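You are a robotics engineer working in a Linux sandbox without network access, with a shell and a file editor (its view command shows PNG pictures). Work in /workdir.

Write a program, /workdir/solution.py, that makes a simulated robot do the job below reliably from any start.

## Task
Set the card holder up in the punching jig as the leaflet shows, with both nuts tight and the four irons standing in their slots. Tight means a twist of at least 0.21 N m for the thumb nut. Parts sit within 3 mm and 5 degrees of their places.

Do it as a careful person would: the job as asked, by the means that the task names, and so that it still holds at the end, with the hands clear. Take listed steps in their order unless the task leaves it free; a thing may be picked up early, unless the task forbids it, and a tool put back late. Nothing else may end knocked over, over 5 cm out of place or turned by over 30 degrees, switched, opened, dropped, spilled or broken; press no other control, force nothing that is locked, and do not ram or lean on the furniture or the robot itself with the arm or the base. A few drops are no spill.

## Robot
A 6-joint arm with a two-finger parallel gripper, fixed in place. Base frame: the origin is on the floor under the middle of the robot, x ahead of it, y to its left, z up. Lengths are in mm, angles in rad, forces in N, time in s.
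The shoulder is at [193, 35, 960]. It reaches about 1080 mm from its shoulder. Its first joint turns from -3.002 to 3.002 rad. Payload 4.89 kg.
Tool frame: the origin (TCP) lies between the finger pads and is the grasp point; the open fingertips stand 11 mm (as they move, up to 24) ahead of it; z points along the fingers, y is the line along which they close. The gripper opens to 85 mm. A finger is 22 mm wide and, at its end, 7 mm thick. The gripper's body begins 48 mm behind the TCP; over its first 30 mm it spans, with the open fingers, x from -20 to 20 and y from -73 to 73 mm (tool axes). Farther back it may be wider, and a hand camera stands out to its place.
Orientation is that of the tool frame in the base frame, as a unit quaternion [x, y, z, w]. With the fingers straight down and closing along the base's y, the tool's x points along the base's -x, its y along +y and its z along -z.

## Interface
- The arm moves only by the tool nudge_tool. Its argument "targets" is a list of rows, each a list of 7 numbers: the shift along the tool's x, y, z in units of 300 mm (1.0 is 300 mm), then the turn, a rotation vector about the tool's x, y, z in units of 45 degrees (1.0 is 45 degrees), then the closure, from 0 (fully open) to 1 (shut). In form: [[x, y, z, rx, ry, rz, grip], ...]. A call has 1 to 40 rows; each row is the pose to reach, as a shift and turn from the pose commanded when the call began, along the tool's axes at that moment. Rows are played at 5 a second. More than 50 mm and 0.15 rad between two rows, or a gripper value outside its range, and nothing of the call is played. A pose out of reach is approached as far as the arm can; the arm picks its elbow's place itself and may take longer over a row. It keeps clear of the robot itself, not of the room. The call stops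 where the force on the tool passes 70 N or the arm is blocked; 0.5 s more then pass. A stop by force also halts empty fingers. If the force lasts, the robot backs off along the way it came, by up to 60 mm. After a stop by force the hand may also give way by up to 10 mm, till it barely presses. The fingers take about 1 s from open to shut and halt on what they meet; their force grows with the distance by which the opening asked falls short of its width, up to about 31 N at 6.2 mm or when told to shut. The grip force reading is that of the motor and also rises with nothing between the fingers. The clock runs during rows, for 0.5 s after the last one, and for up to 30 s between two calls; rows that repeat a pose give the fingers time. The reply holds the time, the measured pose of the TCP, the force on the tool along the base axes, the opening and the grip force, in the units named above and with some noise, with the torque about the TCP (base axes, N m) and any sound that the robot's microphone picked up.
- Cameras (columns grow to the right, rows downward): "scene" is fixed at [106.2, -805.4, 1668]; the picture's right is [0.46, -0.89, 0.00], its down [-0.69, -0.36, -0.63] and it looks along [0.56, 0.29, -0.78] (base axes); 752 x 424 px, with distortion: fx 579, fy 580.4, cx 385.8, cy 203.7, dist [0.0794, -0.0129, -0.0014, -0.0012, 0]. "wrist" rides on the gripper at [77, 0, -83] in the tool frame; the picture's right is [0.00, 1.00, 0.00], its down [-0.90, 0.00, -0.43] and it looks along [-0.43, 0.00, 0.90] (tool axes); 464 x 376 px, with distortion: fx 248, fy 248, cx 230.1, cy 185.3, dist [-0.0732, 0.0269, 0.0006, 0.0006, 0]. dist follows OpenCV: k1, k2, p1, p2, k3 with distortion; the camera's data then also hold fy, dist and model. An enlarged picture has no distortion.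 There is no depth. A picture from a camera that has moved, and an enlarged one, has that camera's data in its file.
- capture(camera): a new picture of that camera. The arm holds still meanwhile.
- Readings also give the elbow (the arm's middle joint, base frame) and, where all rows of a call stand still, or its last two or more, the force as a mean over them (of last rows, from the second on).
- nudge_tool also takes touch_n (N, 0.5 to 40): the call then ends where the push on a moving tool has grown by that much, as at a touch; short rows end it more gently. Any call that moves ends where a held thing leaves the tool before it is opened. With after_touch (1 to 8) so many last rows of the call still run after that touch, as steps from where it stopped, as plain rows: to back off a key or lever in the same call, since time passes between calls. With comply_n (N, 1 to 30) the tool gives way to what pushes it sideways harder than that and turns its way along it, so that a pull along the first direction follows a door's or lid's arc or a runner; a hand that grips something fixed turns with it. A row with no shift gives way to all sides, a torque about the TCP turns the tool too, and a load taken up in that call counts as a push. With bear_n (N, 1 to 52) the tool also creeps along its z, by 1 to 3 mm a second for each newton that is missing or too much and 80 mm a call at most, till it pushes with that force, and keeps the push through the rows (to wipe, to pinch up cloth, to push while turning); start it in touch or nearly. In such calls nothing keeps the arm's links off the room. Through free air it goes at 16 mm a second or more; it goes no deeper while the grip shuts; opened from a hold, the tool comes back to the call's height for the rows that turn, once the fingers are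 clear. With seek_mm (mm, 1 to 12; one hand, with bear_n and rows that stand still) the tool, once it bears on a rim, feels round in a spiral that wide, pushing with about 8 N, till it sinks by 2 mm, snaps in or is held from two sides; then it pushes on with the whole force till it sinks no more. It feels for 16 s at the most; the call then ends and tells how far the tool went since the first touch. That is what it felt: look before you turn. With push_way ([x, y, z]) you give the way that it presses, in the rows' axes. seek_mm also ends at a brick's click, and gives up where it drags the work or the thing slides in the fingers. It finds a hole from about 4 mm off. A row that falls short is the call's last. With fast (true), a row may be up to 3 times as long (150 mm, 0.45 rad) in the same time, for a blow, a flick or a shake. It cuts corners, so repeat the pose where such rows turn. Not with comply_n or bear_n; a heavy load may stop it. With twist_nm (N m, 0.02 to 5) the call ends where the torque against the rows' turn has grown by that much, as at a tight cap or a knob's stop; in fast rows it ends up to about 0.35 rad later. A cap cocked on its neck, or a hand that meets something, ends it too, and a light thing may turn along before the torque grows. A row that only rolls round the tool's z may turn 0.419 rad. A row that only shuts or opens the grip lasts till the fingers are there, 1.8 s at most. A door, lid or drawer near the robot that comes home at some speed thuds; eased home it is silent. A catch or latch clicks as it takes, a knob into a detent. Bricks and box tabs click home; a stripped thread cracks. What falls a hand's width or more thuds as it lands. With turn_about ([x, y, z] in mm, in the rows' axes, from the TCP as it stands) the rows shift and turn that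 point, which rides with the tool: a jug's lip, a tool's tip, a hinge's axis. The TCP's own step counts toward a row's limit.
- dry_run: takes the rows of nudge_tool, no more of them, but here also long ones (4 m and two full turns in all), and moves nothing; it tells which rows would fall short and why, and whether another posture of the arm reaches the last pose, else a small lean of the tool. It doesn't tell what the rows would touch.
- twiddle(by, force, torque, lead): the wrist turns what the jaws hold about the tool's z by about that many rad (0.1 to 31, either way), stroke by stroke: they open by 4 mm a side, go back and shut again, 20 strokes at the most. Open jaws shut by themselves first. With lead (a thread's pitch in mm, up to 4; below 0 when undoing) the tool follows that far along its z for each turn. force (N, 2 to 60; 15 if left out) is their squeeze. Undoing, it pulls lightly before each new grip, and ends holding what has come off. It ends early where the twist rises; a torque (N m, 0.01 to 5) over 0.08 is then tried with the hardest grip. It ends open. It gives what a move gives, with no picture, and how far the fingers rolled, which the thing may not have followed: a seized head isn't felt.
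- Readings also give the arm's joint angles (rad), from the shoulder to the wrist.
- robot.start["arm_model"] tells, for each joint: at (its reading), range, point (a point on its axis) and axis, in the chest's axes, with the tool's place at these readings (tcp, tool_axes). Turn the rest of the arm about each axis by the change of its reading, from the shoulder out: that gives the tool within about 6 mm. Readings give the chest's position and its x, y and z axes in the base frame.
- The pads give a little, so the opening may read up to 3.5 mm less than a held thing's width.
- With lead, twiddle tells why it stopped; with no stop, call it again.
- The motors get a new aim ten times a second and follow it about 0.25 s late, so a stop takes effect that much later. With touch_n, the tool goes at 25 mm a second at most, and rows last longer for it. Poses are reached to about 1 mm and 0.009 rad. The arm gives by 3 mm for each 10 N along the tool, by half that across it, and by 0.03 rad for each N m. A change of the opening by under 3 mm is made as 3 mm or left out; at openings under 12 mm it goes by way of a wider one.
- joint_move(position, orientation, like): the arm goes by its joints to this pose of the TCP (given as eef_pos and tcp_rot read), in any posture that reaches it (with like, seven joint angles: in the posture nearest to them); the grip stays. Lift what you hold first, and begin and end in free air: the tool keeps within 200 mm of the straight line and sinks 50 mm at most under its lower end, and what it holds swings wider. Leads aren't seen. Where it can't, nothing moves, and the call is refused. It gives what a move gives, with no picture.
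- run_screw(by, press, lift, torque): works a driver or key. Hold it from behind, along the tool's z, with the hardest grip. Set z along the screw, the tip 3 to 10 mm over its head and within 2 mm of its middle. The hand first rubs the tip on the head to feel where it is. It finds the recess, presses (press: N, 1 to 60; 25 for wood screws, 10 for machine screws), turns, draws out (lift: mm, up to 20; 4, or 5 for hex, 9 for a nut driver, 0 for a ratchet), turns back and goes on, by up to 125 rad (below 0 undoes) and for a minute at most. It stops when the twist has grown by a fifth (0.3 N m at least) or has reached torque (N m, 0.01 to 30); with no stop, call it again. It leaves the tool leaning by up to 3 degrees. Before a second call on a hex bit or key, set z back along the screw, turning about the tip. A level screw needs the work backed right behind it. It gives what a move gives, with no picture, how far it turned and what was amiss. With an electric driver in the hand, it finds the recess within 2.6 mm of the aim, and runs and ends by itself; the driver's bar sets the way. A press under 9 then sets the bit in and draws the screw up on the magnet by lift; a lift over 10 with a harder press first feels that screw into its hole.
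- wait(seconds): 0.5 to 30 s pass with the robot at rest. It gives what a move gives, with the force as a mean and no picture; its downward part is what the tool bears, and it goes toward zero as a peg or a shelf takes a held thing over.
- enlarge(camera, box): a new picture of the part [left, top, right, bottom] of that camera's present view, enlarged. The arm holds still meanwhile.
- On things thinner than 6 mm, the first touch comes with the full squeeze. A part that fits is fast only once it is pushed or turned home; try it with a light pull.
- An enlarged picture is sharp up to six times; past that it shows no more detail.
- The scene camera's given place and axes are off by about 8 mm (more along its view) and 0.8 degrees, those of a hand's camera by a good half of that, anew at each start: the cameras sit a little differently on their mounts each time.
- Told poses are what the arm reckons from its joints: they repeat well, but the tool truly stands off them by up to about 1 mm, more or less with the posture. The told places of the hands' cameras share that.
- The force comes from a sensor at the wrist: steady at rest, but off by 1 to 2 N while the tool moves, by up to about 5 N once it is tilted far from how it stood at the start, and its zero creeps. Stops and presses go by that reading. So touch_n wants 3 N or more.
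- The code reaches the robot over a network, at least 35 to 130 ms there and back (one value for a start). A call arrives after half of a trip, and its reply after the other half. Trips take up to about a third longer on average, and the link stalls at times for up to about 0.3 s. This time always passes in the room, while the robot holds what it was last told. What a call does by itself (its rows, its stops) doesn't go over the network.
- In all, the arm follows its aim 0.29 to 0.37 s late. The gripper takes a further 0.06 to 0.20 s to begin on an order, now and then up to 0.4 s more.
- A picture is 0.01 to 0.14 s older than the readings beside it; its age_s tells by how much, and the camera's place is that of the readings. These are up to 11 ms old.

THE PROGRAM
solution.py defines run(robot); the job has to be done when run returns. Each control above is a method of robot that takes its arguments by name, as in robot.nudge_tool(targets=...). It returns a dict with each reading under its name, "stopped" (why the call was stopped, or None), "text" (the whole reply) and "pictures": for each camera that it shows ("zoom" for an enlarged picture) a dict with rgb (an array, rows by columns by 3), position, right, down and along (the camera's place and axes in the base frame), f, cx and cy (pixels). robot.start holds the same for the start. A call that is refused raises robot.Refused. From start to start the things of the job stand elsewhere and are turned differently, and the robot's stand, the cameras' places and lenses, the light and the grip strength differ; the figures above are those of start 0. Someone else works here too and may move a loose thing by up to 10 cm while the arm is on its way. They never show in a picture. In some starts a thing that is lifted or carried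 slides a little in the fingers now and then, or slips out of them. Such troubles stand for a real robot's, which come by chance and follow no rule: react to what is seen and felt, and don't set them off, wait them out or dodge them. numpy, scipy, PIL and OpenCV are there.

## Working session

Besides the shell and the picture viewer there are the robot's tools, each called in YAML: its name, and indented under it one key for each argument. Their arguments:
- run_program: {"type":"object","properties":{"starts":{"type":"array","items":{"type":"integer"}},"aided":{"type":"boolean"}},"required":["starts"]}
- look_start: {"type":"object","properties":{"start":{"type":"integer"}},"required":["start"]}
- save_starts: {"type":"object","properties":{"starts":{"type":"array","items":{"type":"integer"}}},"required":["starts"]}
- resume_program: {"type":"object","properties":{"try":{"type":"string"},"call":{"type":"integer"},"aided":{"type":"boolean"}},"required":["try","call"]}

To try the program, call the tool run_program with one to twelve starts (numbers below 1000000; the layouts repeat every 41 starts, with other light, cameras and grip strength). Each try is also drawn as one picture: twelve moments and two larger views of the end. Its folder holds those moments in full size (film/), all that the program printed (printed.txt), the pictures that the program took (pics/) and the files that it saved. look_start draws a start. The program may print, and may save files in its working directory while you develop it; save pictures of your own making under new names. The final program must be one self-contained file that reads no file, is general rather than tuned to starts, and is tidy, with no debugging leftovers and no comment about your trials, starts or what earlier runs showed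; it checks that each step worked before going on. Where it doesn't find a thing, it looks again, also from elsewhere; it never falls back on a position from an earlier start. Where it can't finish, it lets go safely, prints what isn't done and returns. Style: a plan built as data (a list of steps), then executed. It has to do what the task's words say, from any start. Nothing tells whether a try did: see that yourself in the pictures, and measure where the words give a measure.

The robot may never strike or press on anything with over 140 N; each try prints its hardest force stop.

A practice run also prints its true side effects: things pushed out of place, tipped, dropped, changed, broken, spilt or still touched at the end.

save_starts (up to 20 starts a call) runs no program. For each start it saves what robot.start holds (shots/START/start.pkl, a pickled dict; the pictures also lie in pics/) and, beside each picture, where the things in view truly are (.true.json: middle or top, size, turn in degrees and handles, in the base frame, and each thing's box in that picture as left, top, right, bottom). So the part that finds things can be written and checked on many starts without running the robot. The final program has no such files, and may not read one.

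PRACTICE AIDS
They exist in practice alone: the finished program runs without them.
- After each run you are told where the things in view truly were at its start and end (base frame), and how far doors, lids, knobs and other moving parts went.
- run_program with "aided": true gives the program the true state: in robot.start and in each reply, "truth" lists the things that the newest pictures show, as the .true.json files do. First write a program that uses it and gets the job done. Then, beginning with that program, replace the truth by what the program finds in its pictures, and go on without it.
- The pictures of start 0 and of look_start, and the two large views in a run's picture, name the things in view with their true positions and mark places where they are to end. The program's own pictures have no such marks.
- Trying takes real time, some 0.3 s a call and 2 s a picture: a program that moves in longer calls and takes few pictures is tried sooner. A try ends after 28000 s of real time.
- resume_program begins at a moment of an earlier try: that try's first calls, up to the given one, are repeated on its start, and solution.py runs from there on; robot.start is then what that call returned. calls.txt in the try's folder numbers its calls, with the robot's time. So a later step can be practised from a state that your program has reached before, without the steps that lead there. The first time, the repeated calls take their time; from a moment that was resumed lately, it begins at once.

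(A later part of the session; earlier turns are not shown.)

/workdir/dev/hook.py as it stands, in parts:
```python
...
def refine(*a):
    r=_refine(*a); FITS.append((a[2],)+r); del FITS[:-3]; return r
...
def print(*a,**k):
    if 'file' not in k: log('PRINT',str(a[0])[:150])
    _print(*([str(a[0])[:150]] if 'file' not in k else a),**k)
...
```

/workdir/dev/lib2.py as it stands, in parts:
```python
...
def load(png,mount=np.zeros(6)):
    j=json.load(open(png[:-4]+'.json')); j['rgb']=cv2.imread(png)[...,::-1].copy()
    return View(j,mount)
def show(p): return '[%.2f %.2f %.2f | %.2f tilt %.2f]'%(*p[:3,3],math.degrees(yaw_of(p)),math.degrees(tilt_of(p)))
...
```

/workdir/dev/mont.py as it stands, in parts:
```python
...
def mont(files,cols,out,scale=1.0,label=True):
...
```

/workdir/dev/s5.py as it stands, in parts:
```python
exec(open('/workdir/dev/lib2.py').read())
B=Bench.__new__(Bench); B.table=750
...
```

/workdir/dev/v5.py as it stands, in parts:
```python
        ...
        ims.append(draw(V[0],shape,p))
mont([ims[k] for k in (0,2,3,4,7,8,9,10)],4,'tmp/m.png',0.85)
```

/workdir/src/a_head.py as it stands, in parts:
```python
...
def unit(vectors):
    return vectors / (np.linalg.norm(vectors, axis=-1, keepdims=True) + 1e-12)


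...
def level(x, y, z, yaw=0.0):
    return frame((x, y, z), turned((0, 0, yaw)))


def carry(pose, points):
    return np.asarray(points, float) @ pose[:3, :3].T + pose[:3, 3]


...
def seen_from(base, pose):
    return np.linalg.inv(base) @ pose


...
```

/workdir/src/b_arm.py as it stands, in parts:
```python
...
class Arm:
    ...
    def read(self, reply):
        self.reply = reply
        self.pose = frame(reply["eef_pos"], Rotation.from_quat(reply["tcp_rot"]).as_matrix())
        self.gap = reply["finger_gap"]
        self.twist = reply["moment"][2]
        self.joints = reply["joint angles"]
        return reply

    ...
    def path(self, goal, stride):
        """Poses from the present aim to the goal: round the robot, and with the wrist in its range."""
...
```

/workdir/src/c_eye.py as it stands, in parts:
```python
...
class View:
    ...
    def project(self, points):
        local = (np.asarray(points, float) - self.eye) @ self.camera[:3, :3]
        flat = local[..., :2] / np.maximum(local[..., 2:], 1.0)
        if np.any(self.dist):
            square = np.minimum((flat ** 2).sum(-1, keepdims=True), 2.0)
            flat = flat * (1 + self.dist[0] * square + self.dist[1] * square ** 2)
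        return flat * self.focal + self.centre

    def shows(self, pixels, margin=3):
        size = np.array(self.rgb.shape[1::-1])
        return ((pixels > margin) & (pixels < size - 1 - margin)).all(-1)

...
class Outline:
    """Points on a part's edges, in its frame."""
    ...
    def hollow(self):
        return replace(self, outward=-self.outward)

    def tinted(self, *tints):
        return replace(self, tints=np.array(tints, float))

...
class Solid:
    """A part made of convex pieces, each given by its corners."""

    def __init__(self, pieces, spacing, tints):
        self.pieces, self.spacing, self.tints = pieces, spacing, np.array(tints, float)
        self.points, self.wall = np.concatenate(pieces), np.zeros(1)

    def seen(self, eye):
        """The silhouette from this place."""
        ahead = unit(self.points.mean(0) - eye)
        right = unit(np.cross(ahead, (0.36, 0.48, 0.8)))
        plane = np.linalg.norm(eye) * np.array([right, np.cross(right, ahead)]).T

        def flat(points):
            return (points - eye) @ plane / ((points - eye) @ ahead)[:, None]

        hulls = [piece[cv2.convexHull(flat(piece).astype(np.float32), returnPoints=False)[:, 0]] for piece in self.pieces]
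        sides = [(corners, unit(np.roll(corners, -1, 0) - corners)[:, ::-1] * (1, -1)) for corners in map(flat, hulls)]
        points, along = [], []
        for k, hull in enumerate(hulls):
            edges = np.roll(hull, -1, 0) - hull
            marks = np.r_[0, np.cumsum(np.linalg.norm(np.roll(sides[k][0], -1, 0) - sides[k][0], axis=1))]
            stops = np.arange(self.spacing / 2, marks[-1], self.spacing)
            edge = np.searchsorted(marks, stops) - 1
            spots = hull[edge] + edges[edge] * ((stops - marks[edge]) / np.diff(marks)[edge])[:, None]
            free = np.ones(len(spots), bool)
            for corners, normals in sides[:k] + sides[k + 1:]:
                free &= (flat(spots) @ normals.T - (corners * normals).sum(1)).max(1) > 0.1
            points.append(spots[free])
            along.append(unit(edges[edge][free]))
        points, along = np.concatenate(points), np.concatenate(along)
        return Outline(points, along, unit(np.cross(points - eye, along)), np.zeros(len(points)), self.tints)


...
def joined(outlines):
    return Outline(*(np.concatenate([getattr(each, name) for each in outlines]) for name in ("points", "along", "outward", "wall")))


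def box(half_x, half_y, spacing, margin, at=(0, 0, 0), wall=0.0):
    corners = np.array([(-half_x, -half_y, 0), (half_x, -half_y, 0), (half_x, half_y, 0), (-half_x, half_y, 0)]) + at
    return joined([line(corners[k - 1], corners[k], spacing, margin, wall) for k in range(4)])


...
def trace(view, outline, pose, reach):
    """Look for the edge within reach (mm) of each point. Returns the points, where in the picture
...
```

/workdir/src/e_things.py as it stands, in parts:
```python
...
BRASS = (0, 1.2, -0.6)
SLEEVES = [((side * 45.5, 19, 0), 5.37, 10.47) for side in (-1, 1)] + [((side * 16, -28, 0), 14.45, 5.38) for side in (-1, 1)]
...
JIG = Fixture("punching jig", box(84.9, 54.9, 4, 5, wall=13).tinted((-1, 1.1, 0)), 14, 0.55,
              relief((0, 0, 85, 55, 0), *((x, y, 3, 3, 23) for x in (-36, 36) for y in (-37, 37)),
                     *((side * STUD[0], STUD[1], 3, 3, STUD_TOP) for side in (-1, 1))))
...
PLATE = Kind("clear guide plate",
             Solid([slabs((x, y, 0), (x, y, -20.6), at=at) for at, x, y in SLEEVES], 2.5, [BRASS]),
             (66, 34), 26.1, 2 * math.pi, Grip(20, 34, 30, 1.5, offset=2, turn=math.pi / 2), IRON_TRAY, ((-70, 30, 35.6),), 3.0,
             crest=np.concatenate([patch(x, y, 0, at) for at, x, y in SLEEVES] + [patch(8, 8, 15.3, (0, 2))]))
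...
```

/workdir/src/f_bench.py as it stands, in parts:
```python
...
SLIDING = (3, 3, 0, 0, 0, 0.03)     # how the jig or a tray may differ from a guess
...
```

View /workdir/runs/027_start18/film.png

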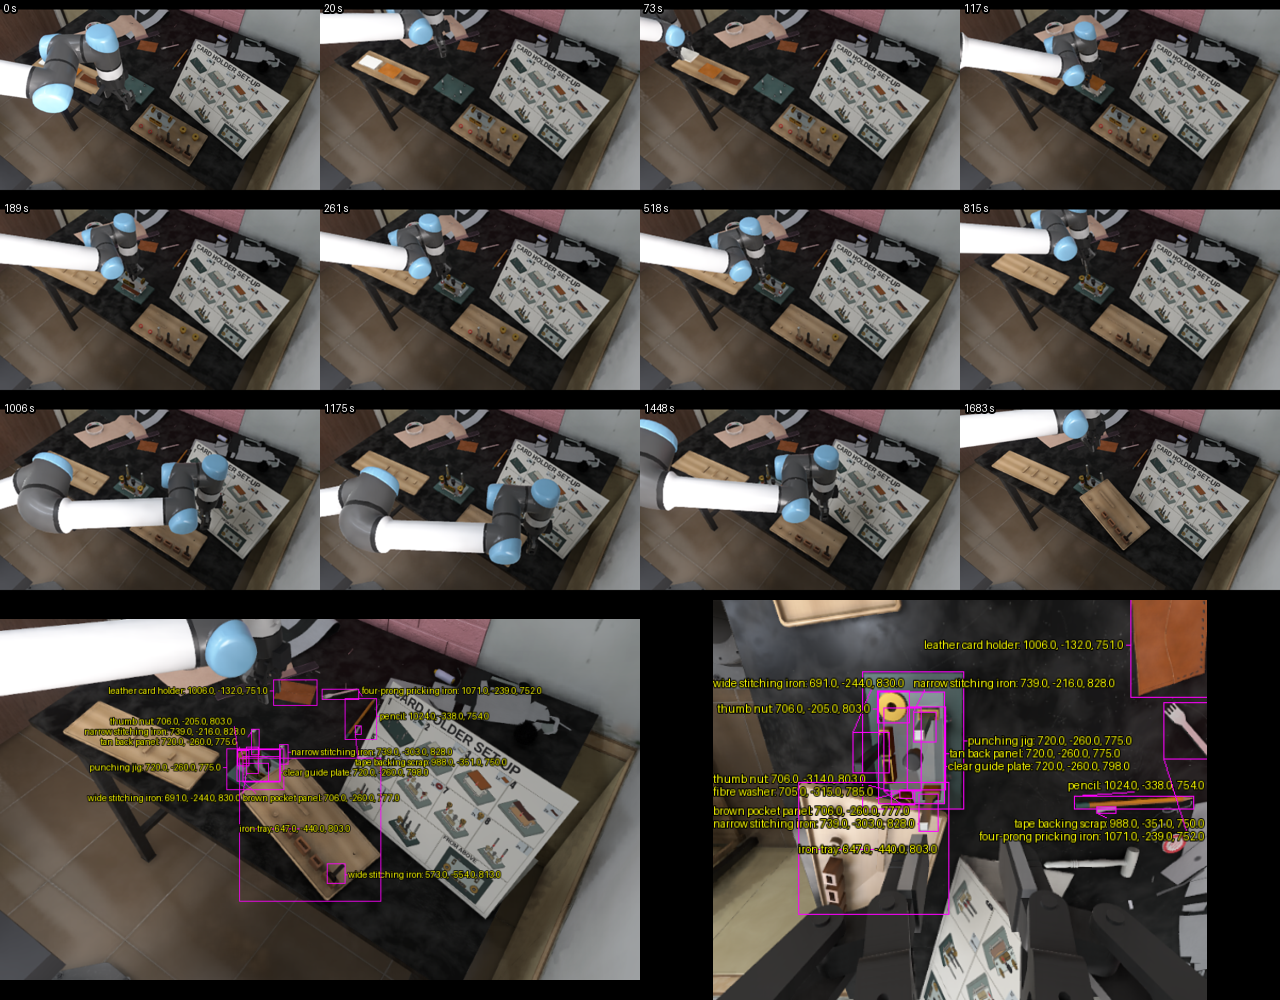

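```bash
cd /workdir/runs; c(){ cut -c1-165; }; ls 027_start18/pics | wc -l; ls 027_start18/pics | sed -n '200,206p'; grep -n "^42[0-4]" 027_start18/calls.txt | c; echo ==4; grep -E "MOMENT|STEP (9|10|11|12|13) |nut rise" 027_start4/log.txt | c | sed -n '7,40p'; sed -n '/STEP 16/,$p' 027_start4/log.txt | c | head -12; echo ==5;  sed -n '/STEP 16/,$p' 027_start5/log.txt | c | head -20
```

```text
610
438_zoom.png
446_zoom.json
446_zoom.png
447_zoom.json
447_zoom.png
450_zoom.json
450_zoom.png
420:420 925.5 s nudge_tool
421:421 925.6 s enlarge
422:422 926.8 s nudge_tool
423:423 927.9 s nudge_tool
424:424 928.0 s enlarge
==4
267  558s STEP 10 screw down the right thumb nut (real 575s)
271  561s  nut rise 5.7 0.58 0.58 0.58
282  637s  nut rise 2.3 0.55 0.55 0.55
291  711s  nut rise -0.8 0.61 0.61 0.08
291  711s STEP 11 tighten the left thumb nut (real 775s)
295  714s  nut rise 0.1 0.70 0.70 0.10
301  725s    MOMENT [0.01, -0.04, -0.12] 27.4 26.6
303  728s STEP 12 tighten the right thumb nut (real 792s)
307  731s  nut rise 1.6 0.82 0.82 0.82
313  746s    MOMENT [0.04, -0.08, 0.05] 28.1 26.4
318  752s  nut rise -0.7 0.62 0.62 0.14
323  766s    MOMENT [0.06, -0.09, 0.05] 28.1 26.3
328  772s  nut rise -1.2 0.56 0.56 0.11
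335  790s    MOMENT [0.0, -0.05, 0.07] 27.8 26.8
340  795s  nut rise 1.3 0.77 0.77 0.76
346  811s    MOMENT [-0.02, -0.06, 0.08] 27.4 26.6
351  816s  nut rise 1.4 0.79 0.79 0.85
355  829s    MOMENT [0.07, -0.1, 0.04] 27.4 26.7
360  835s  nut rise -1.7 0.56 0.56 0.10
364  848s    MOMENT [0.05, -0.07, 0.07] 27.4 26.8
370  855s  nut rise -1.5 0.62 0.63 0.11
377  872s    MOMENT [0.04, 0.0, 0.06] 27.8 26.6
382  878s  nut rise 0.8 0.83 0.85 0.25
387  892s    MOMENT [-0.03, -0.09, 0.09] 28.1 26.7
392  898s  nut rise 1.0 0.79 0.82 0.20
399  916s    MOMENT [-0.01, -0.05, 0.09] 28.1 26.9
404  921s  nut rise 0.5 0.84 0.84 0.84
408  934s    MOMENT [-0.11, -0.07, 0.15] 28.1 26.7
413  940s  nut rise -1.9 0.49 0.49 0.12
421  960s    MOMENT [0.02, -0.08, -0.03] 27.8 26.6
423  963s STEP 13 stand the left narrow stitching iron (real 1170s)
502 1086s STEP 16 stand the right wide stitching iron (real 1286s)
502 1086s  grasp unease 1.8 lean 0.12 wrist 0.4
506 1091s  NOT FOUND [529.2 -780.2 859.9 y-91.3 t0.0] 0.81 T[-0.2 -0.8  0.1] y0 t1
512 1098s  study [529.2 -780.2 859.9 y-91.3 t0.0] -> [528.0 -781.3 858.7 y-92.5 t4.4] 0.78 T[ 2.8 -3.3  1.1] y1 t1
512 1098s  grasp unease 3.3 lean 0.18 wrist 0.5
515 1102s  found [527.8 -781.8 859.0 y-93.0 t4.4] 0.75 T[ 3.  -2.8  0.9] y2 t1
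525 1119s  held  steady[-0.3 0.4 -0.1 y-0.0 t3.5]0.95 slid[-0.7 0.4 0.2 y-0.0 t3.7]0.94 gap 8.1 T[-1.2 -0.2  0.2] y-0 t4
529 1124s  held  steady[0.5 0.1 -0.0 y-0.0 t0.3]0.70 slid[0.0 0.1 0.4 y-0.0 t0.1]0.75 gap 8.1 T[-1.4 -0.9  0.9] y-0 t0
532 1133s  insert short -1.4 [0.7 0.2] [-0.1, 0.2, 3.7]
536 1136s PRINT stand the right wide stitching iron: the wide stitching iron does not sit in its place
544 1146s  study [652.5 -388.9 881.5 y-8.8 t0.2] -> [652.5 -388.9 881.5 y-8.8 t0.2] 0.00 T[-1.4 -2.2  0.5] y-0 t2
549 1148s  leads 570,-502,t90 652,-270,t90 662,-396,t90 607,-504,t90 630,-272,t90
==5
437  964s STEP 16 stand the right wide stitching iron (real 1054s)
441  970s  found [483.8 -593.2 859.7 y-86.5 t0.0] 0.56 T[ 2.2 -0.8  0.3] y-1 t1
450  987s  held  steady[0.5 0.7 0.0 y-0.0 t0.4]0.93 slid[-0.1 0.6 0.7 y-0.0 t0.5]0.93 gap 8.1 T[-0.1 -0.2  0.9] y-1 t0
454  992s  held  steady[-0.2 -0.2 -0.0 y0.0 t0.0]0.77 slid[0.0 -0.2 -0.3 y0.0 t0.1]0.77 gap 8.1 T[ 0.2 -0.8  0.6] y-1 t0
461 1006s  insert short -0.9 [ 0.5 -0.2] [-1.3, 1.2, 3.5]
465 1010s PRINT stand the right wide stitching iron: the wide stitching iron does not sit in its place
473 1020s  study [666.8 -239.6 881.9 y-8.4 t0.2] -> [666.8 -244.2 880.3 y-7.2 t7.7] 0.56 T[-1.8 -4.7  1.3] y-1 t2
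473 1020s  grasp unease 4.7 lean 0.13 wrist -0.5
476 1024s  found [659.3 -243.8 880.3 y-4.9 t7.7] 0.50 T[ 5.7 -5.1  1.2] y-3 t2
486 1040s  held  steady[-2.1 -0.9 -0.0 y-0.0 t1.8]0.28 slid[0.1 -1.0 -3.1 y-0.0 t0.7]0.15 gap 8.1 T[10.3 -3.3  1.2] y-1 t1
490 1045s  held SLID steady[1.4 -1.5 0.1 y-0.0 t1.1]0.33 slid[0.1 -0.5 1.4 y0.0 t0.6]0.30 gap 8.1 T[10.  -3.7  0. ] y-1 t1
496 1054s  insert short 25.9 [ 0.4 -0.3] [-0.6, 0.2, 0.5]
500 1058s  held  steady[-1.0 0.2 0.0 y-0.0 t1.4]0.22 slid[0.5 0.5 -1.1 y-0.0 t2.2]0.16 gap 8.1 T[12.7 -3.5 -1. ] y-0 t1
504 1064s  held  steady[0.2 -0.2 -0.1 y-0.0 t1.2]0.36 slid[-0.3 -0.1 0.4 y0.0 t1.4]0.34 gap 8.1 T[11.6 -3.6 -0.2] y-0 t4
515 1081s  insert short 25.5 [-0.  -0.1] [-0.5, 0.2, 0.1]
520 1085s  held  steady[-1.0 -0.1 -0.0 y-0.0 t0.5]0.24 slid[0.0 -0.1 -1.4 y-0.0 t0.5]0.24 gap 8.1 T[11.9 -3.9 -0.4] y-0 t2
524 1091s  held SLID steady[-1.5 -0.0 0.1 y-0.0 t0.9]0.39 slid[0.8 0.1 1.3 y-0.0 t3.5]0.34 gap 8.1 T[14.9 -4.9 -1.5] y-0 t2
531 1102s  insert short 26.5 [0.4 0.4] [-0.1, 1.0, 0.6]
536 1107s  held  steady[-1.1 0.9 -0.0 y-0.0 t1.8]0.35 slid[-0.7 0.7 -0.2 y0.0 t3.2]0.40 gap 8.1 T[15.6 -4.3 -1.6] y-0 t5
540 1112s  held  steady[0.4 0.1 0.1 y0.0 t1.2]0.35 slid[0.2 0.1 0.4 y0.0 t1.2]0.35 gap 8.1 T[16.8 -4.8 -1.3] y-0 t6
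```

```bash
cd /workdir; python3 - <<'E'
exec(open('/workdir/dev/lib2.py').read())
fs=['027_start18/pics/421','027_start18/pics/368','027_start4/pics/505','027_start4/pics/535','027_start5/pics/464','027_start5/pics/441','027_start4/pics/328','027_start4/pics/340','027_start1/pics/117','027_start1/pics/115','027_start8/pics/424','027_start5/pics/473']
ims=[]
for f in fs:
    g=glob.glob('runs/'+f+'_zoom.png')
    if not g:
        d,n=f.rsplit('/',1); c=sorted(glob.glob('runs/'+d+'/*_zoom.png')); g=[min(c,key=lambda x:abs(int(x.split('/')[-1][:3])-int(n)))]
    im=cv2.imread(g[0]); cv2.putText(im,g[0][9:],(4,14),0,.5,(0,255,0)); ims.append(im)
mont(ims,4,'tmp/m.png',.8)
E
```

```text
(no output)
```

View /workdir/tmp/m.png

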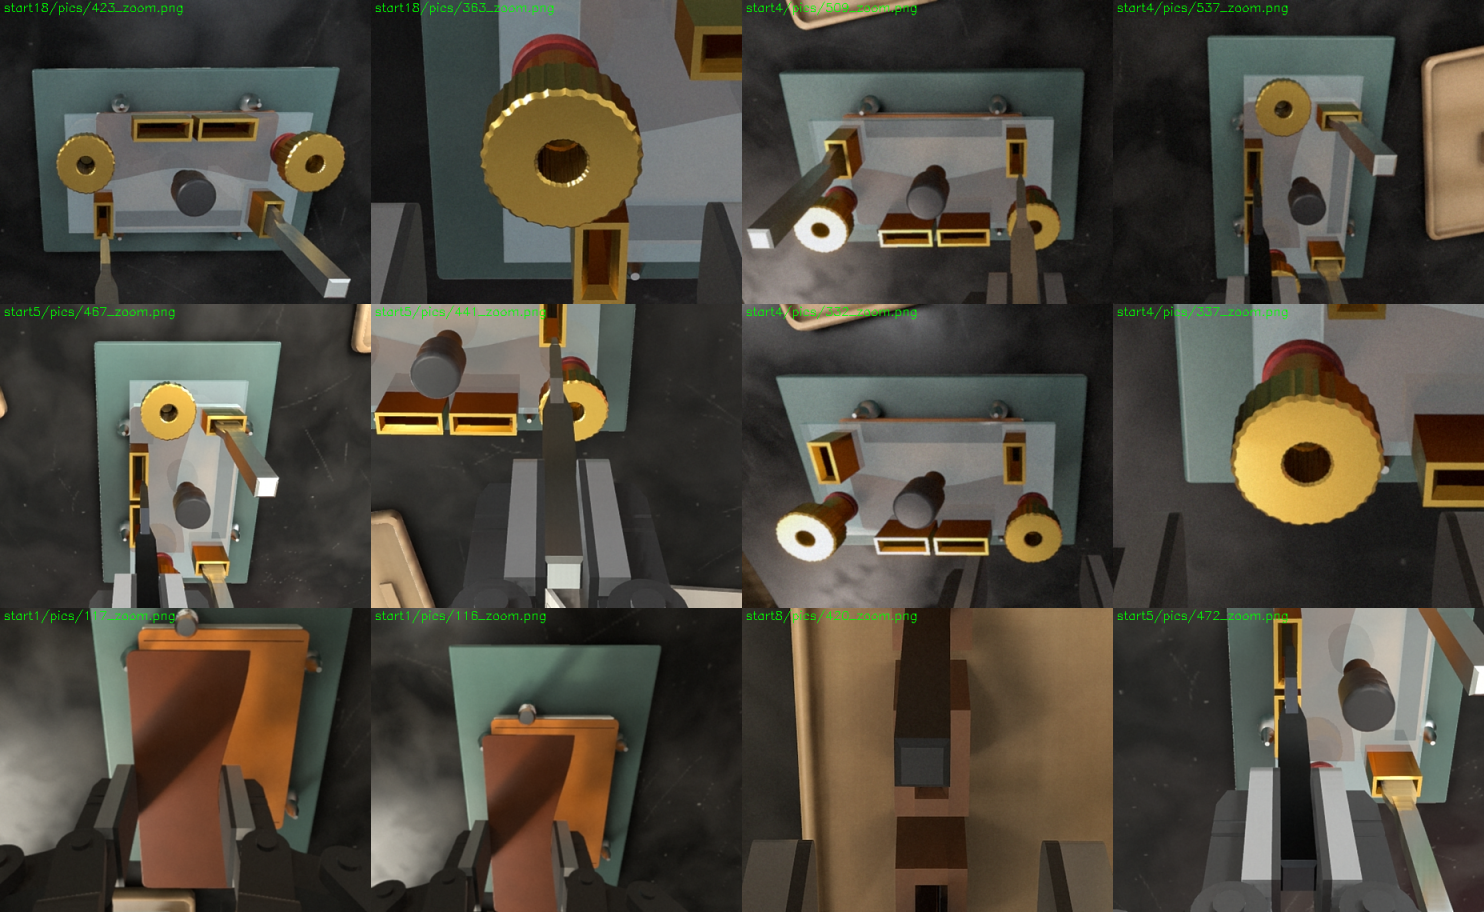

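```bash
cd /workdir; cat >> dev/lib2.py <<'E'
import re
def zooms(run):
    calls=[int(l.split()[0]) for l in open(f'/workdir/runs/{run}/calls.txt') if 'enlarge' in l]
    fs=sorted(glob.glob(f'/workdir/runs/{run}/pics/*_zoom.png'),key=lambda x:int(os.path.basename(x).split('_')[0]))
    assert len(calls)==len(fs),(len(calls),len(fs)); return dict(zip(calls,fs))
def state(run,k): return pickle.load(open(f'/workdir/runs/{run}/state{k}.pkl','rb'))
def pic(run,call):
    z=zooms(run); return load(z[max(c for c in z if c<=call)],state(run,1)['mount'])
def bgr(v,text=''):
    im=np.ascontiguousarray(v.rgb[...,::-1]).astype(np.uint8); cv2.putText(im,text,(4,14),0,.5,(0,255,0)); return im
E
python3 - <<'E'
exec(open('/workdir/dev/lib2.py').read())
L=[(18,421),(18,392),(4,505),(4,536),(5,465),(5,441),(4,328),(4,340),(1,117),(1,124),(5,473),(4,544)]
mont([bgr(pic('027_start%d'%s,c),str((s,c))) for s,c in L],4,'tmp/m.png',.8)
E
```

```text
(no output)
```

View /workdir/tmp/m.png

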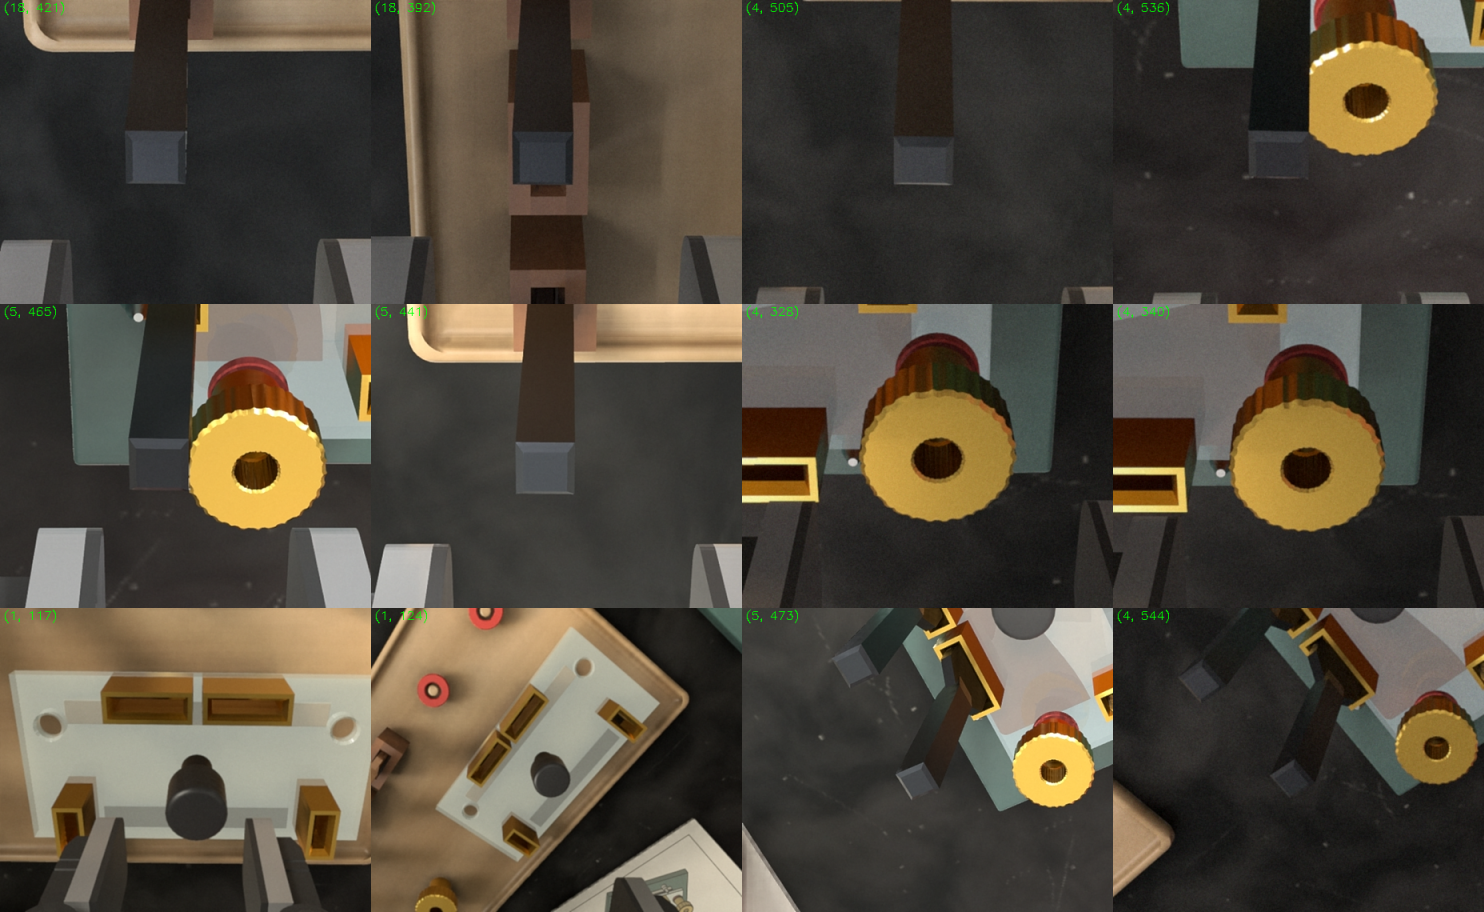

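```bash
cd /workdir/runs; c(){ cut -c1-150; }; for s in 5 8 18; do echo == $s; grep -E "MOMENT|nut rise|twiddle|glance" 027_start$s/log.txt | c | awk '{$1="";$2="";print}' | sed 's/the twist at the wrist rose to the torque asked for/TORQUE/' | tr '\n' ';' | cut -c1-1500; echo; done; echo; grep glance 027_start4/log.txt | c | head -12; sed -n '/STEP 7/,$p' 027_start14/log.txt | c | head -18
```

```text
== 5
  nut rise 7.9 0.96 0.96 0.96;  nut rise 5.0 1.00 1.00 1.00;  nut rise 1.8 0.90 0.90 0.90;  STOP twiddle TORQUE [598.7, -216.2, 831.1];  MOMENT [0.09, -0.01, 0.01] 41.6 0.1;  nut rise 0.2 0.89 0.89 0.89;  nut rise 7.9 1.00 1.00 1.00;  nut rise 4.8 0.97 0.97 0.97;  nut rise 1.5 0.93 0.93 0.93;  STOP twiddle TORQUE [706.8, -231.8, 831.5];  MOMENT [-0.1, -0.08, 0.0] 41.6 0.1;  nut rise 0.1 0.90 0.88 0.90;  nut rise 0.3 0.86 0.86 0.89;  MOMENT [-0.06, -0.11, -0.17] 27.2 25.7;  nut rise -0.0 0.88 0.88 0.88;  MOMENT [-0.09, -0.04, -0.11] 27.2 26.1;

== 8
  nut rise 6.9 0.71 0.71 0.71;  nut rise 3.7 0.68 0.69 0.69;  nut rise 0.9 0.77 0.77 0.18;  STOP twiddle TORQUE [169.3, 670.5, 829.9];  MOMENT [0.06, 0.0, 0.04] 41.6 0.1;  nut rise -0.7 0.74 0.74 0.07;  nut rise 7.2 0.67 0.67 0.67;  nut rise 3.9 0.64 0.65 0.64;  nut rise 1.0 0.78 0.81 0.19;  STOP twiddle TORQUE [277.0, 688.2, 830.7];  MOMENT [0.09, 0.13, 0.04] 41.6 0.0;  nut rise -0.1 0.78 0.81 0.02;  nut rise -0.9 0.67 0.67 0.07;  MOMENT [0.09, 0.05, -0.17] 27.2 32.2;  nut rise 0.0 0.84 0.84 0.07;  MOMENT [0.19, -0.02, -0.05] 27.2 33.3;

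== 18
  glance punching jig 0.29 [-0.4 -0.9 0.0 y-0.5 t0.0];  nut rise 7.6 0.92 0.92 0.92;  nut rise 4.6 0.85 0.85 0.86;  nut rise 1.2 0.87 0.89 0.10;  STOP twiddle TORQUE [706.0, -205.1, 830.6];  MOMENT [-0.02, 0.05, 0.01] 41.5 0.0;  nut rise -0.2 0.90 0.90 0.12;  nut rise 7.8 0.92 0.92 0.92;  nut rise 4.6 0.86 0.86 0.90;  nut rise 1.6 0.90 0.90 0.87;  STOP twiddle TORQUE [705.4, -314.3, 831.6];  MOMENT [-0.1, 0.05, 0.02] 41.5 0.1;  nut rise 0.3 0.90 0.90 0.07;  nut rise -0.3 0.73 0.76 0.11;  MOMENT [0.17, 0.1, -0.08] 27.2 32.3;  nut rise 0.2 0.91 0.96 0.07;  MOMENT [0.03, 0.1, -0.08] 27.2 31.9;


163  255s  glance punching jig 0.27 [0.2 -0.5 0.0 y0.0 t0.0]
294  714s  glance punching jig 0.59 [-0.2 1.4 0.0 y0.1 t0.0]
317  752s  glance punching jig 0.43 [-0.0 -2.0 0.0 y0.1 t0.0]
339  795s  glance punching jig 0.45 [0.0 1.8 0.0 y-0.0 t0.0]
359  835s  glance punching jig 0.51 [-0.0 -1.9 0.0 y0.0 t0.0]
381  878s  glance punching jig 0.49 [0.2 1.7 0.0 y0.1 t0.0]
412  940s  glance punching jig 0.43 [-0.2 -1.9 0.0 y0.0 t0.0]
436  986s  glance punching jig 0.61 [0.1 1.2 0.0 y-0.0 t0.0]
179  291s STEP 7 start the left thumb nut (real 241s)
179  291s  grasp unease 2.1 lean 0.12 wrist 1.0
185  299s  found [717.5 -640.0 787.2 y-92.0 t0.0] 0.85 T[ 0.5 -1.  -1.2] y-0 t0
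192  313s    STOP nudge_tool stopped in row 5: the held thing left the tool; the commanded pose is  [758.6, -540.4, 858.6]
192  313s PRINT start the left thumb nut: the arm stopped: stopped in row 5: the held thing left the tool; the commanded pose is now the measured one
200  321s  leads 750,-606,t73
206  329s  study [764.8 -608.8 775.2 y168.4 t73.3] -> [765.0 -609.2 776.7 y166.4 t73.0] 0.40 T[ 0.4 -0.5 -2.2] y-78 t58
212  333s  leads
218  338s  leads
224  344s  leads
230  349s  leads 751,-606,t73 714,-699,t0 720,-706,t180 754,-607,t73 615,-713,t73
235  356s  study [614.3 -727.8 775.2 y85.9 t73.3] -> [614.3 -727.8 775.2 y85.9 t73.3] 0.00 T[100.6  12.   -0.8] y2 t0
241  362s  leads 750,-606,t73
247  372s  study [717.5 -640.0 787.2 y-92.0 t0.0] -> [717.5 -640.0 787.2 y-92.0 t0.0] 0.00 T[33.5 34.  -8.2] y-0 t58
253  380s  study [800.5 -316.9 827.5 y-110.2 t0.0] -> [800.5 -316.9 827.5 y-110.2 t0.0] 0.00 T[ -49.5 -289.1  -48.5] y18 t58
253  380s PRINT start the left thumb nut: the thumb nut is not to be found
260  386s  leads 751,-606,t73
265  393s  study [765.8 -607.9 775.2 y171.9 t73.3] -> [766.2 -610.1 773.9 y167.3 t73.5] 0.40 T[-0.7  0.9  0.5] y-79 t58
```

```bash
cd /workdir; python3 - <<'E'
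exec(open('/workdir/dev/lib2.py').read())
J=state('027_start4',1)['places']['punching jig']; ims=[]
for c in (317,339,294):
    v=pic('027_start4',c); im=bgr(v,str(c)); im=np.clip(im*1.0,0,255).astype(np.uint8); im=cv2.resize(im,None,fx=1.5,fy=1.5,interpolation=cv2.INTER_CUBIC)
    for g in (J,J@level(0,1.5,0),J@level(0,-1.5,0)):
        p,sh=refine([v],JIG.outline,g,SLIDING,3); print(c,show(seen_from(J,p)),round(sh,2))
    pts,e,n,f,sc=trace(v,JIG.outline,J,3)
    for a,b,ok in zip(v.project(carry(J,pts)),e,f):
        cv2.circle(im,tuple(int((x*1.5+.25)*16) for x in a),10,(0,255,0),-1,cv2.LINE_AA,4)
        if ok: cv2.circle(im,tuple(int((x*1.5+.25)*16) for x in b),10,(0,0,255),-1,cv2.LINE_AA,4)
    ims.append(im)
mont(ims[:2],2,'tmp/m.png',1)
E
```

```text
317 [0.02 -1.91 0.00 | -0.09 tilt 0.00] 0.42
317 [-0.02 -0.28 0.00 | -0.26 tilt 0.00] 0.34
317 [0.02 -1.87 0.00 | -0.07 tilt 0.00] 0.43
339 [-0.05 -0.28 0.00 | -0.16 tilt 0.00] 0.45
339 [-0.05 -0.28 0.00 | -0.16 tilt 0.00] 0.45
339 [-0.01 -1.03 0.00 | 0.48 tilt 0.00] 0.43
294 [-0.40 -0.46 0.00 | -0.10 tilt 0.00] 0.59
294 [-0.40 -0.46 0.00 | -0.10 tilt 0.00] 0.59
294 [-0.40 -0.46 0.00 | -0.10 tilt 0.00] 0.59
```

View /workdir/tmp/m.png

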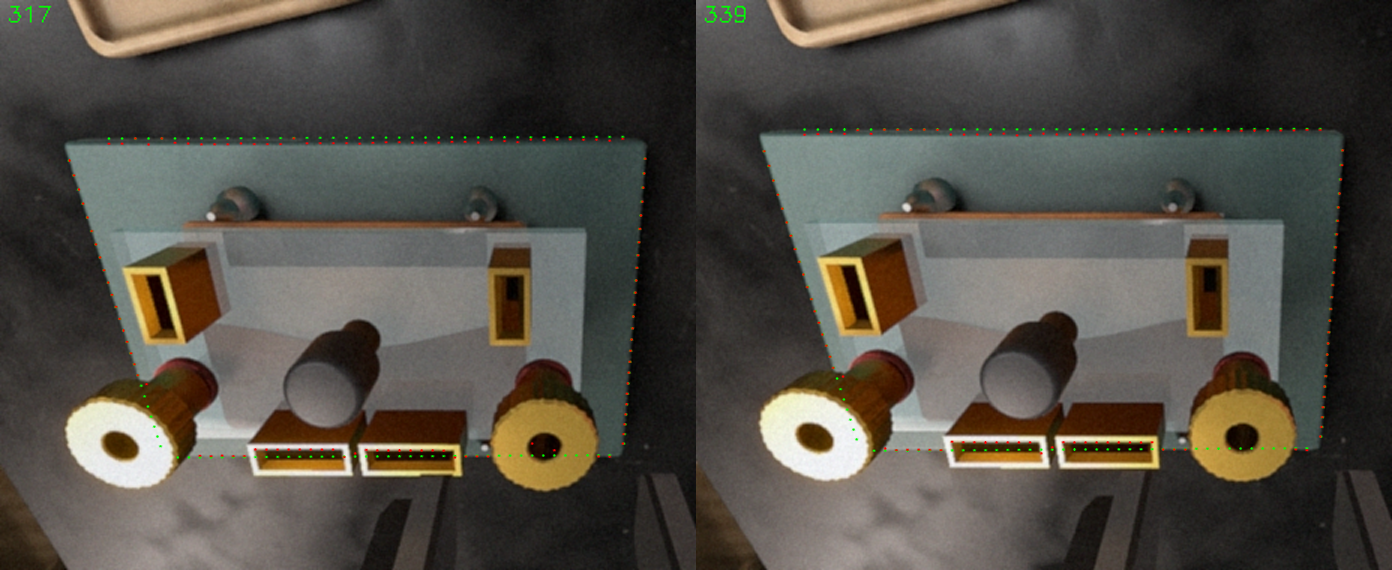

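```bash
cd /workdir; grep -A3 "^PLATE" tmp/src_v1/e_things.py | cut -c1-220; grep "^SLEEVES" tmp/src_v1/e_things.py; cat > dev/w1.py <<'E'
exec(open('/workdir/dev/lib2.py').read())
YELLOW=(0,1,-1); GREEN=(0,.7,0)
def rims(wall,inner=True,outer=True): return joined([box(x,y,2,1,at,wall) for at,x,y in SLEEVES]*outer+[box(x-2.3,y-2.3,2,.7,at).hollow() for at,x,y in SLEEVES]*inner)
C={'top B':rims(0).tinted(BRASS),'top GY':rims(0).tinted(GREEN,YELLOW),'wall GY':rims(20.6).tinted(GREEN,YELLOW),'top G':rims(0).tinted(GREEN),'solid Y':Solid(PLATE.outline.pieces,2.5,[YELLOW]),'jig':None}
for s in (1,4,5,8,18,14):
    run='027_start%d'%s; Z=zooms(run); st=state(run,1); J=st['places']['punching jig']
    c4=state(run,4)['call']; c5=state(run,5)['call'] if s!=1 else 999
    home=[p for i,h,p,*_ in st['loose'] if i==3][0]
    sets={'home':(home,[c for c in Z if c4<c<c4+(9 if s!=1 else 14)]),'seat':(J@level(0,0,40.1),[c for c in Z if c5<c<460])}
    for tag,(G,cs) in sets.items():
        V=[load(Z[c],st['mount']) for c in cs]
        V=[v for v in V if v.shows(v.project(carry(G,C['top B'].points))).mean()>.9 and v.eye[2]<1030][:30]
        if not V: continue
        out='%2d %s n%2d'%(s,tag,len(V))
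        for n,o in C.items():
            if o is None and tag=='home': continue
            g=J if o is None else G
            F=[refine([v],o or JIG.outline,g,SLIDING,3) for v in V]; D=np.array([seen_from(g,p)[:2,3] for p,_ in F]); S=[f[1] for f in F]
            out+=' |%s %.2f/%.2f %.1f,%.1f±%.1f'%(n,min(S),np.median(S),*np.median(D,0),np.abs(D-np.median(D,0)).max())
        print(out)
E
python3 dev/w1.py
```

```text
PLATE = Kind("clear guide plate",
             joined([edge for at, x, y in SLEEVES for edge in (box(x, y, 3, 1.5, at), box(x - 1.72, y - 1.72, 3, 1.2, at).hollow())]).tinted(BRASS),
             (66, 34), 26.1, 2 * math.pi, Grip(20, 34, 30, 1.5, offset=2, turn=math.pi / 2), IRON_TRAY, ((-70, 30, 35.6),), 3.0,
             crest=np.concatenate([patch(x, y, 0, at) for at, x, y in SLEEVES] + [patch(8, 8, 15.3, (0, 2))]))
SLEEVES = [((side * 45.5, 19, 0), 5.37, 10.47) for side in (-1, 1)] + [((side * 16, -28, 0), 14.45, 5.38) for side in (-1, 1)]
 1 home n 5 |top B 0.39/0.42 -2.7,0.9±0.8 |top GY 0.34/0.45 -2.7,0.6±0.8 |wall GY 0.31/0.42 -2.7,0.8±0.3 |top G 0.14/0.15 -2.1,0.7±1.0 |solid Y 0.43/0.55 -2.8,1.3±1.9
 4 home n 2 |top B 0.37/0.44 0.5,1.6±0.4 |top GY 0.37/0.39 0.6,1.6±0.5 |wall GY 0.38/0.48 0.4,1.8±0.2 |top G 0.29/0.34 0.6,1.3±0.2 |solid Y 0.39/0.63 0.5,1.1±1.1
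 4 seat n30 |top B 0.38/0.62 0.1,-0.6±0.5 |top GY 0.25/0.58 0.2,-0.6±1.5 |wall GY 0.25/0.51 0.1,-0.9±1.9 |top G 0.29/0.41 0.2,-0.6±0.5 |solid Y 0.34/0.70 0.2,-0.9±0.9 |jig 0.27/0.55 -0.0,-0.2±1.7
 5 home n 2 |top B 0.46/0.52 1.0,1.4±0.4 |top GY 0.51/0.52 1.0,1.4±0.4 |wall GY 0.53/0.59 1.2,1.7±0.2 |top G 0.24/0.41 1.3,1.1±0.3 |solid Y 0.39/0.67 0.9,1.0±1.0
 5 seat n28 |top B 0.33/0.54 0.3,-0.4±0.5 |top GY 0.32/0.52 0.3,-0.4±0.5 |wall GY 0.33/0.46 0.3,-0.5±0.5 |top G 0.27/0.42 0.3,-0.4±0.5 |solid Y 0.46/0.80 0.3,-0.5±0.6 |jig 0.52/0.64 -0.1,0.1±0.6
 8 home n 2 |top B 0.37/0.44 -0.0,0.1±0.4 |top GY 0.34/0.38 -0.0,0.2±0.2 |wall GY 0.46/0.49 -0.0,1.0±0.2 |top G 0.20/0.26 0.0,0.9±0.4 |solid Y 0.54/0.68 -0.1,0.8±0.3
 8 seat n27 |top B 0.29/0.49 0.1,0.1±0.9 |top GY 0.31/0.49 0.1,0.1±0.9 |wall GY 0.32/0.42 0.2,0.4±1.0 |top G 0.20/0.39 0.1,0.1±0.9 |solid Y 0.53/0.70 0.2,0.4±1.0 |jig 0.51/0.73 -0.0,0.2±0.3
18 home n 2 |top B 0.33/0.38 1.1,0.6±0.2 |top GY 0.32/0.39 0.9,0.9±0.5 |wall GY 0.30/0.39 0.8,0.4±0.4 |top G 0.23/0.34 1.1,1.3±0.4 |solid Y 0.49/0.72 1.0,0.5±1.1
18 seat n27 |top B 0.29/0.51 0.4,0.1±0.7 |top GY 0.37/0.49 0.4,0.1±0.7 |wall GY 0.35/0.42 0.4,0.5±0.7 |top G 0.24/0.40 0.4,0.2±0.6 |solid Y 0.55/0.70 0.4,0.4±0.7 |jig 0.41/0.68 0.0,0.3±0.7
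14 home n 2 |top B 0.40/0.55 -0.7,1.5±0.3 |top GY 0.42/0.43 -0.6,1.1±0.7 |wall GY 0.29/0.46 -0.7,1.7±0.3 |top G 0.22/0.42 -0.8,1.3±0.1 |solid Y 0.39/0.58 -0.6,0.9±1.2
14 seat n 4 |top B 0.48/0.59 0.0,-0.1±0.3 |top GY 0.47/0.58 -0.0,-0.1±0.4 |wall GY 0.41/0.50 -0.1,0.6±0.3 |top G 0.45/0.56 0.0,-0.1±0.4 |solid Y 0.53/0.57 -0.1,0.8±0.3 |jig 0.36/0.47 0.3,0.5±0.4
```

```bash
cd /workdir; python3 - <<'E'
def rep(s,a,b):
    assert a in s,a; return s.replace(a,b)
f='src/c_eye.py'; s=open(f).read()
s=rep(s,'''    """A part made of convex pieces, each given by its corners."""

    def __init__(self, pieces, spacing, tints):
        self.pieces, self.spacing, self.tints = pieces, spacing, np.array(tints, float)
''','''    """A part made of convex pieces, each given by its corners, and the edges that show within its silhouette."""

    def __init__(self, pieces, spacing, tints, marks=()):
        self.pieces, self.spacing, self.tints, self.marks = pieces, spacing, np.array(tints, float), marks
''')
s=rep(s,'''        return Outline(points, along, unit(np.cross(points - eye, along)), np.zeros(len(points)), self.tints)
''','''        silhouette = Outline(points, along, unit(np.cross(points - eye, along)), np.zeros(len(points)))
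        return joined([silhouette, *self.marks]).tinted(*self.tints)
''')
open(f,'w').write(s)
f='dev/w1.py'; s=open(f).read()
s=s.replace('2.3','1.72')
a=s.index('C={'); b=s.index('for s in (1')
s=s[:a]+'''PC=PLATE.outline.pieces; Y2=(0,.6,-.6)
C={'top B':rims(0).tinted(BRASS),'top GY':rims(0).tinted(GREEN,YELLOW),'top BY':rims(0).tinted(BRASS,Y2),'s+in GY':Solid(PC,2.5,[GREEN,YELLOW],[rims(0,outer=False)]),'s+rim GY':Solid(PC,2.5,[GREEN,YELLOW],[rims(0)])}
'''+s[b:]
open(f,'w').write(s)
E
python3 dev/w1.py
```

```text
 1 home n 5 |top B 0.43/0.67 -2.6,1.0±0.6 |top GY 0.40/0.79 -2.6,1.0±0.5 |top BY 0.47/0.72 -2.6,1.0±0.7 |s+in GY 0.53/0.82 -2.7,1.1±0.4 |s+rim GY 0.43/0.80 -2.6,1.0±0.5
 4 home n 2 |top B 0.57/0.58 0.4,1.6±0.4 |top GY 0.50/0.65 0.4,1.9±0.2 |top BY 0.57/0.58 0.4,1.6±0.4 |s+in GY 0.73/0.83 0.4,1.9±0.2 |s+rim GY 0.49/0.65 0.4,1.9±0.2
 4 seat n30 |top B 0.39/0.87 0.1,-0.7±0.6 |top GY 0.48/0.96 0.2,-0.6±1.6 |top BY 0.40/0.84 0.1,-0.6±1.7 |s+in GY 0.36/0.86 0.1,-0.8±0.5 |s+rim GY 0.39/0.89 0.2,-0.7±0.7
 5 home n 2 |top B 0.68/0.68 1.2,1.5±0.3 |top GY 0.69/0.79 1.2,1.5±0.3 |top BY 0.68/0.69 1.2,1.5±0.2 |s+in GY 0.73/0.82 1.2,1.6±0.2 |s+rim GY 0.64/0.77 1.2,1.6±0.2
 5 seat n28 |top B 0.46/0.76 0.3,-0.4±0.5 |top GY 0.41/0.82 0.3,-0.4±0.5 |top BY 0.47/0.76 0.3,-0.4±0.5 |s+in GY 0.47/0.76 0.3,-0.5±0.6 |s+rim GY 0.38/0.81 0.3,-0.4±0.6
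 8 home n 2 |top B 0.70/0.71 -0.1,0.5±0.1 |top GY 0.62/0.74 -0.1,0.5±0.1 |top BY 0.69/0.71 -0.1,0.5±0.1 |s+in GY 0.75/0.82 -0.1,0.6±0.1 |s+rim GY 0.57/0.71 -0.1,0.6±0.1
 8 seat n27 |top B 0.51/0.79 0.1,0.1±0.9 |top GY 0.59/0.82 0.1,0.1±1.0 |top BY 0.54/0.79 0.1,0.1±0.9 |s+in GY 0.55/0.76 0.2,0.2±0.9 |s+rim GY 0.57/0.80 0.1,0.1±0.9
18 home n 2 |top B 0.55/0.59 1.1,1.2±0.2 |top GY 0.53/0.70 1.1,1.2±0.2 |top BY 0.61/0.62 1.1,1.2±0.2 |s+in GY 0.74/0.83 1.0,1.3±0.2 |s+rim GY 0.44/0.66 1.1,0.4±1.0
18 seat n27 |top B 0.46/0.75 0.4,0.2±0.6 |top GY 0.53/0.84 0.3,0.2±0.6 |top BY 0.49/0.76 0.4,0.2±0.6 |s+in GY 0.56/0.82 0.4,0.2±0.7 |s+rim GY 0.57/0.82 0.4,0.2±0.6
14 home n 2 |top B 0.42/0.51 -0.5,1.4±0.4 |top GY 0.29/0.57 -0.7,0.8±1.1 |top BY 0.42/0.51 -0.5,1.4±0.4 |s+in GY 0.70/0.81 -0.7,1.9±0.1 |s+rim GY 0.41/0.63 -0.7,0.8±1.1
14 seat n 4 |top B 0.50/0.67 0.1,0.0±0.3 |top GY 0.64/0.78 0.1,0.1±0.2 |top BY 0.49/0.67 0.1,0.0±0.3 |s+in GY 0.63/0.72 -0.0,0.2±0.2 |s+rim GY 0.53/0.71 0.0,0.1±0.2
```

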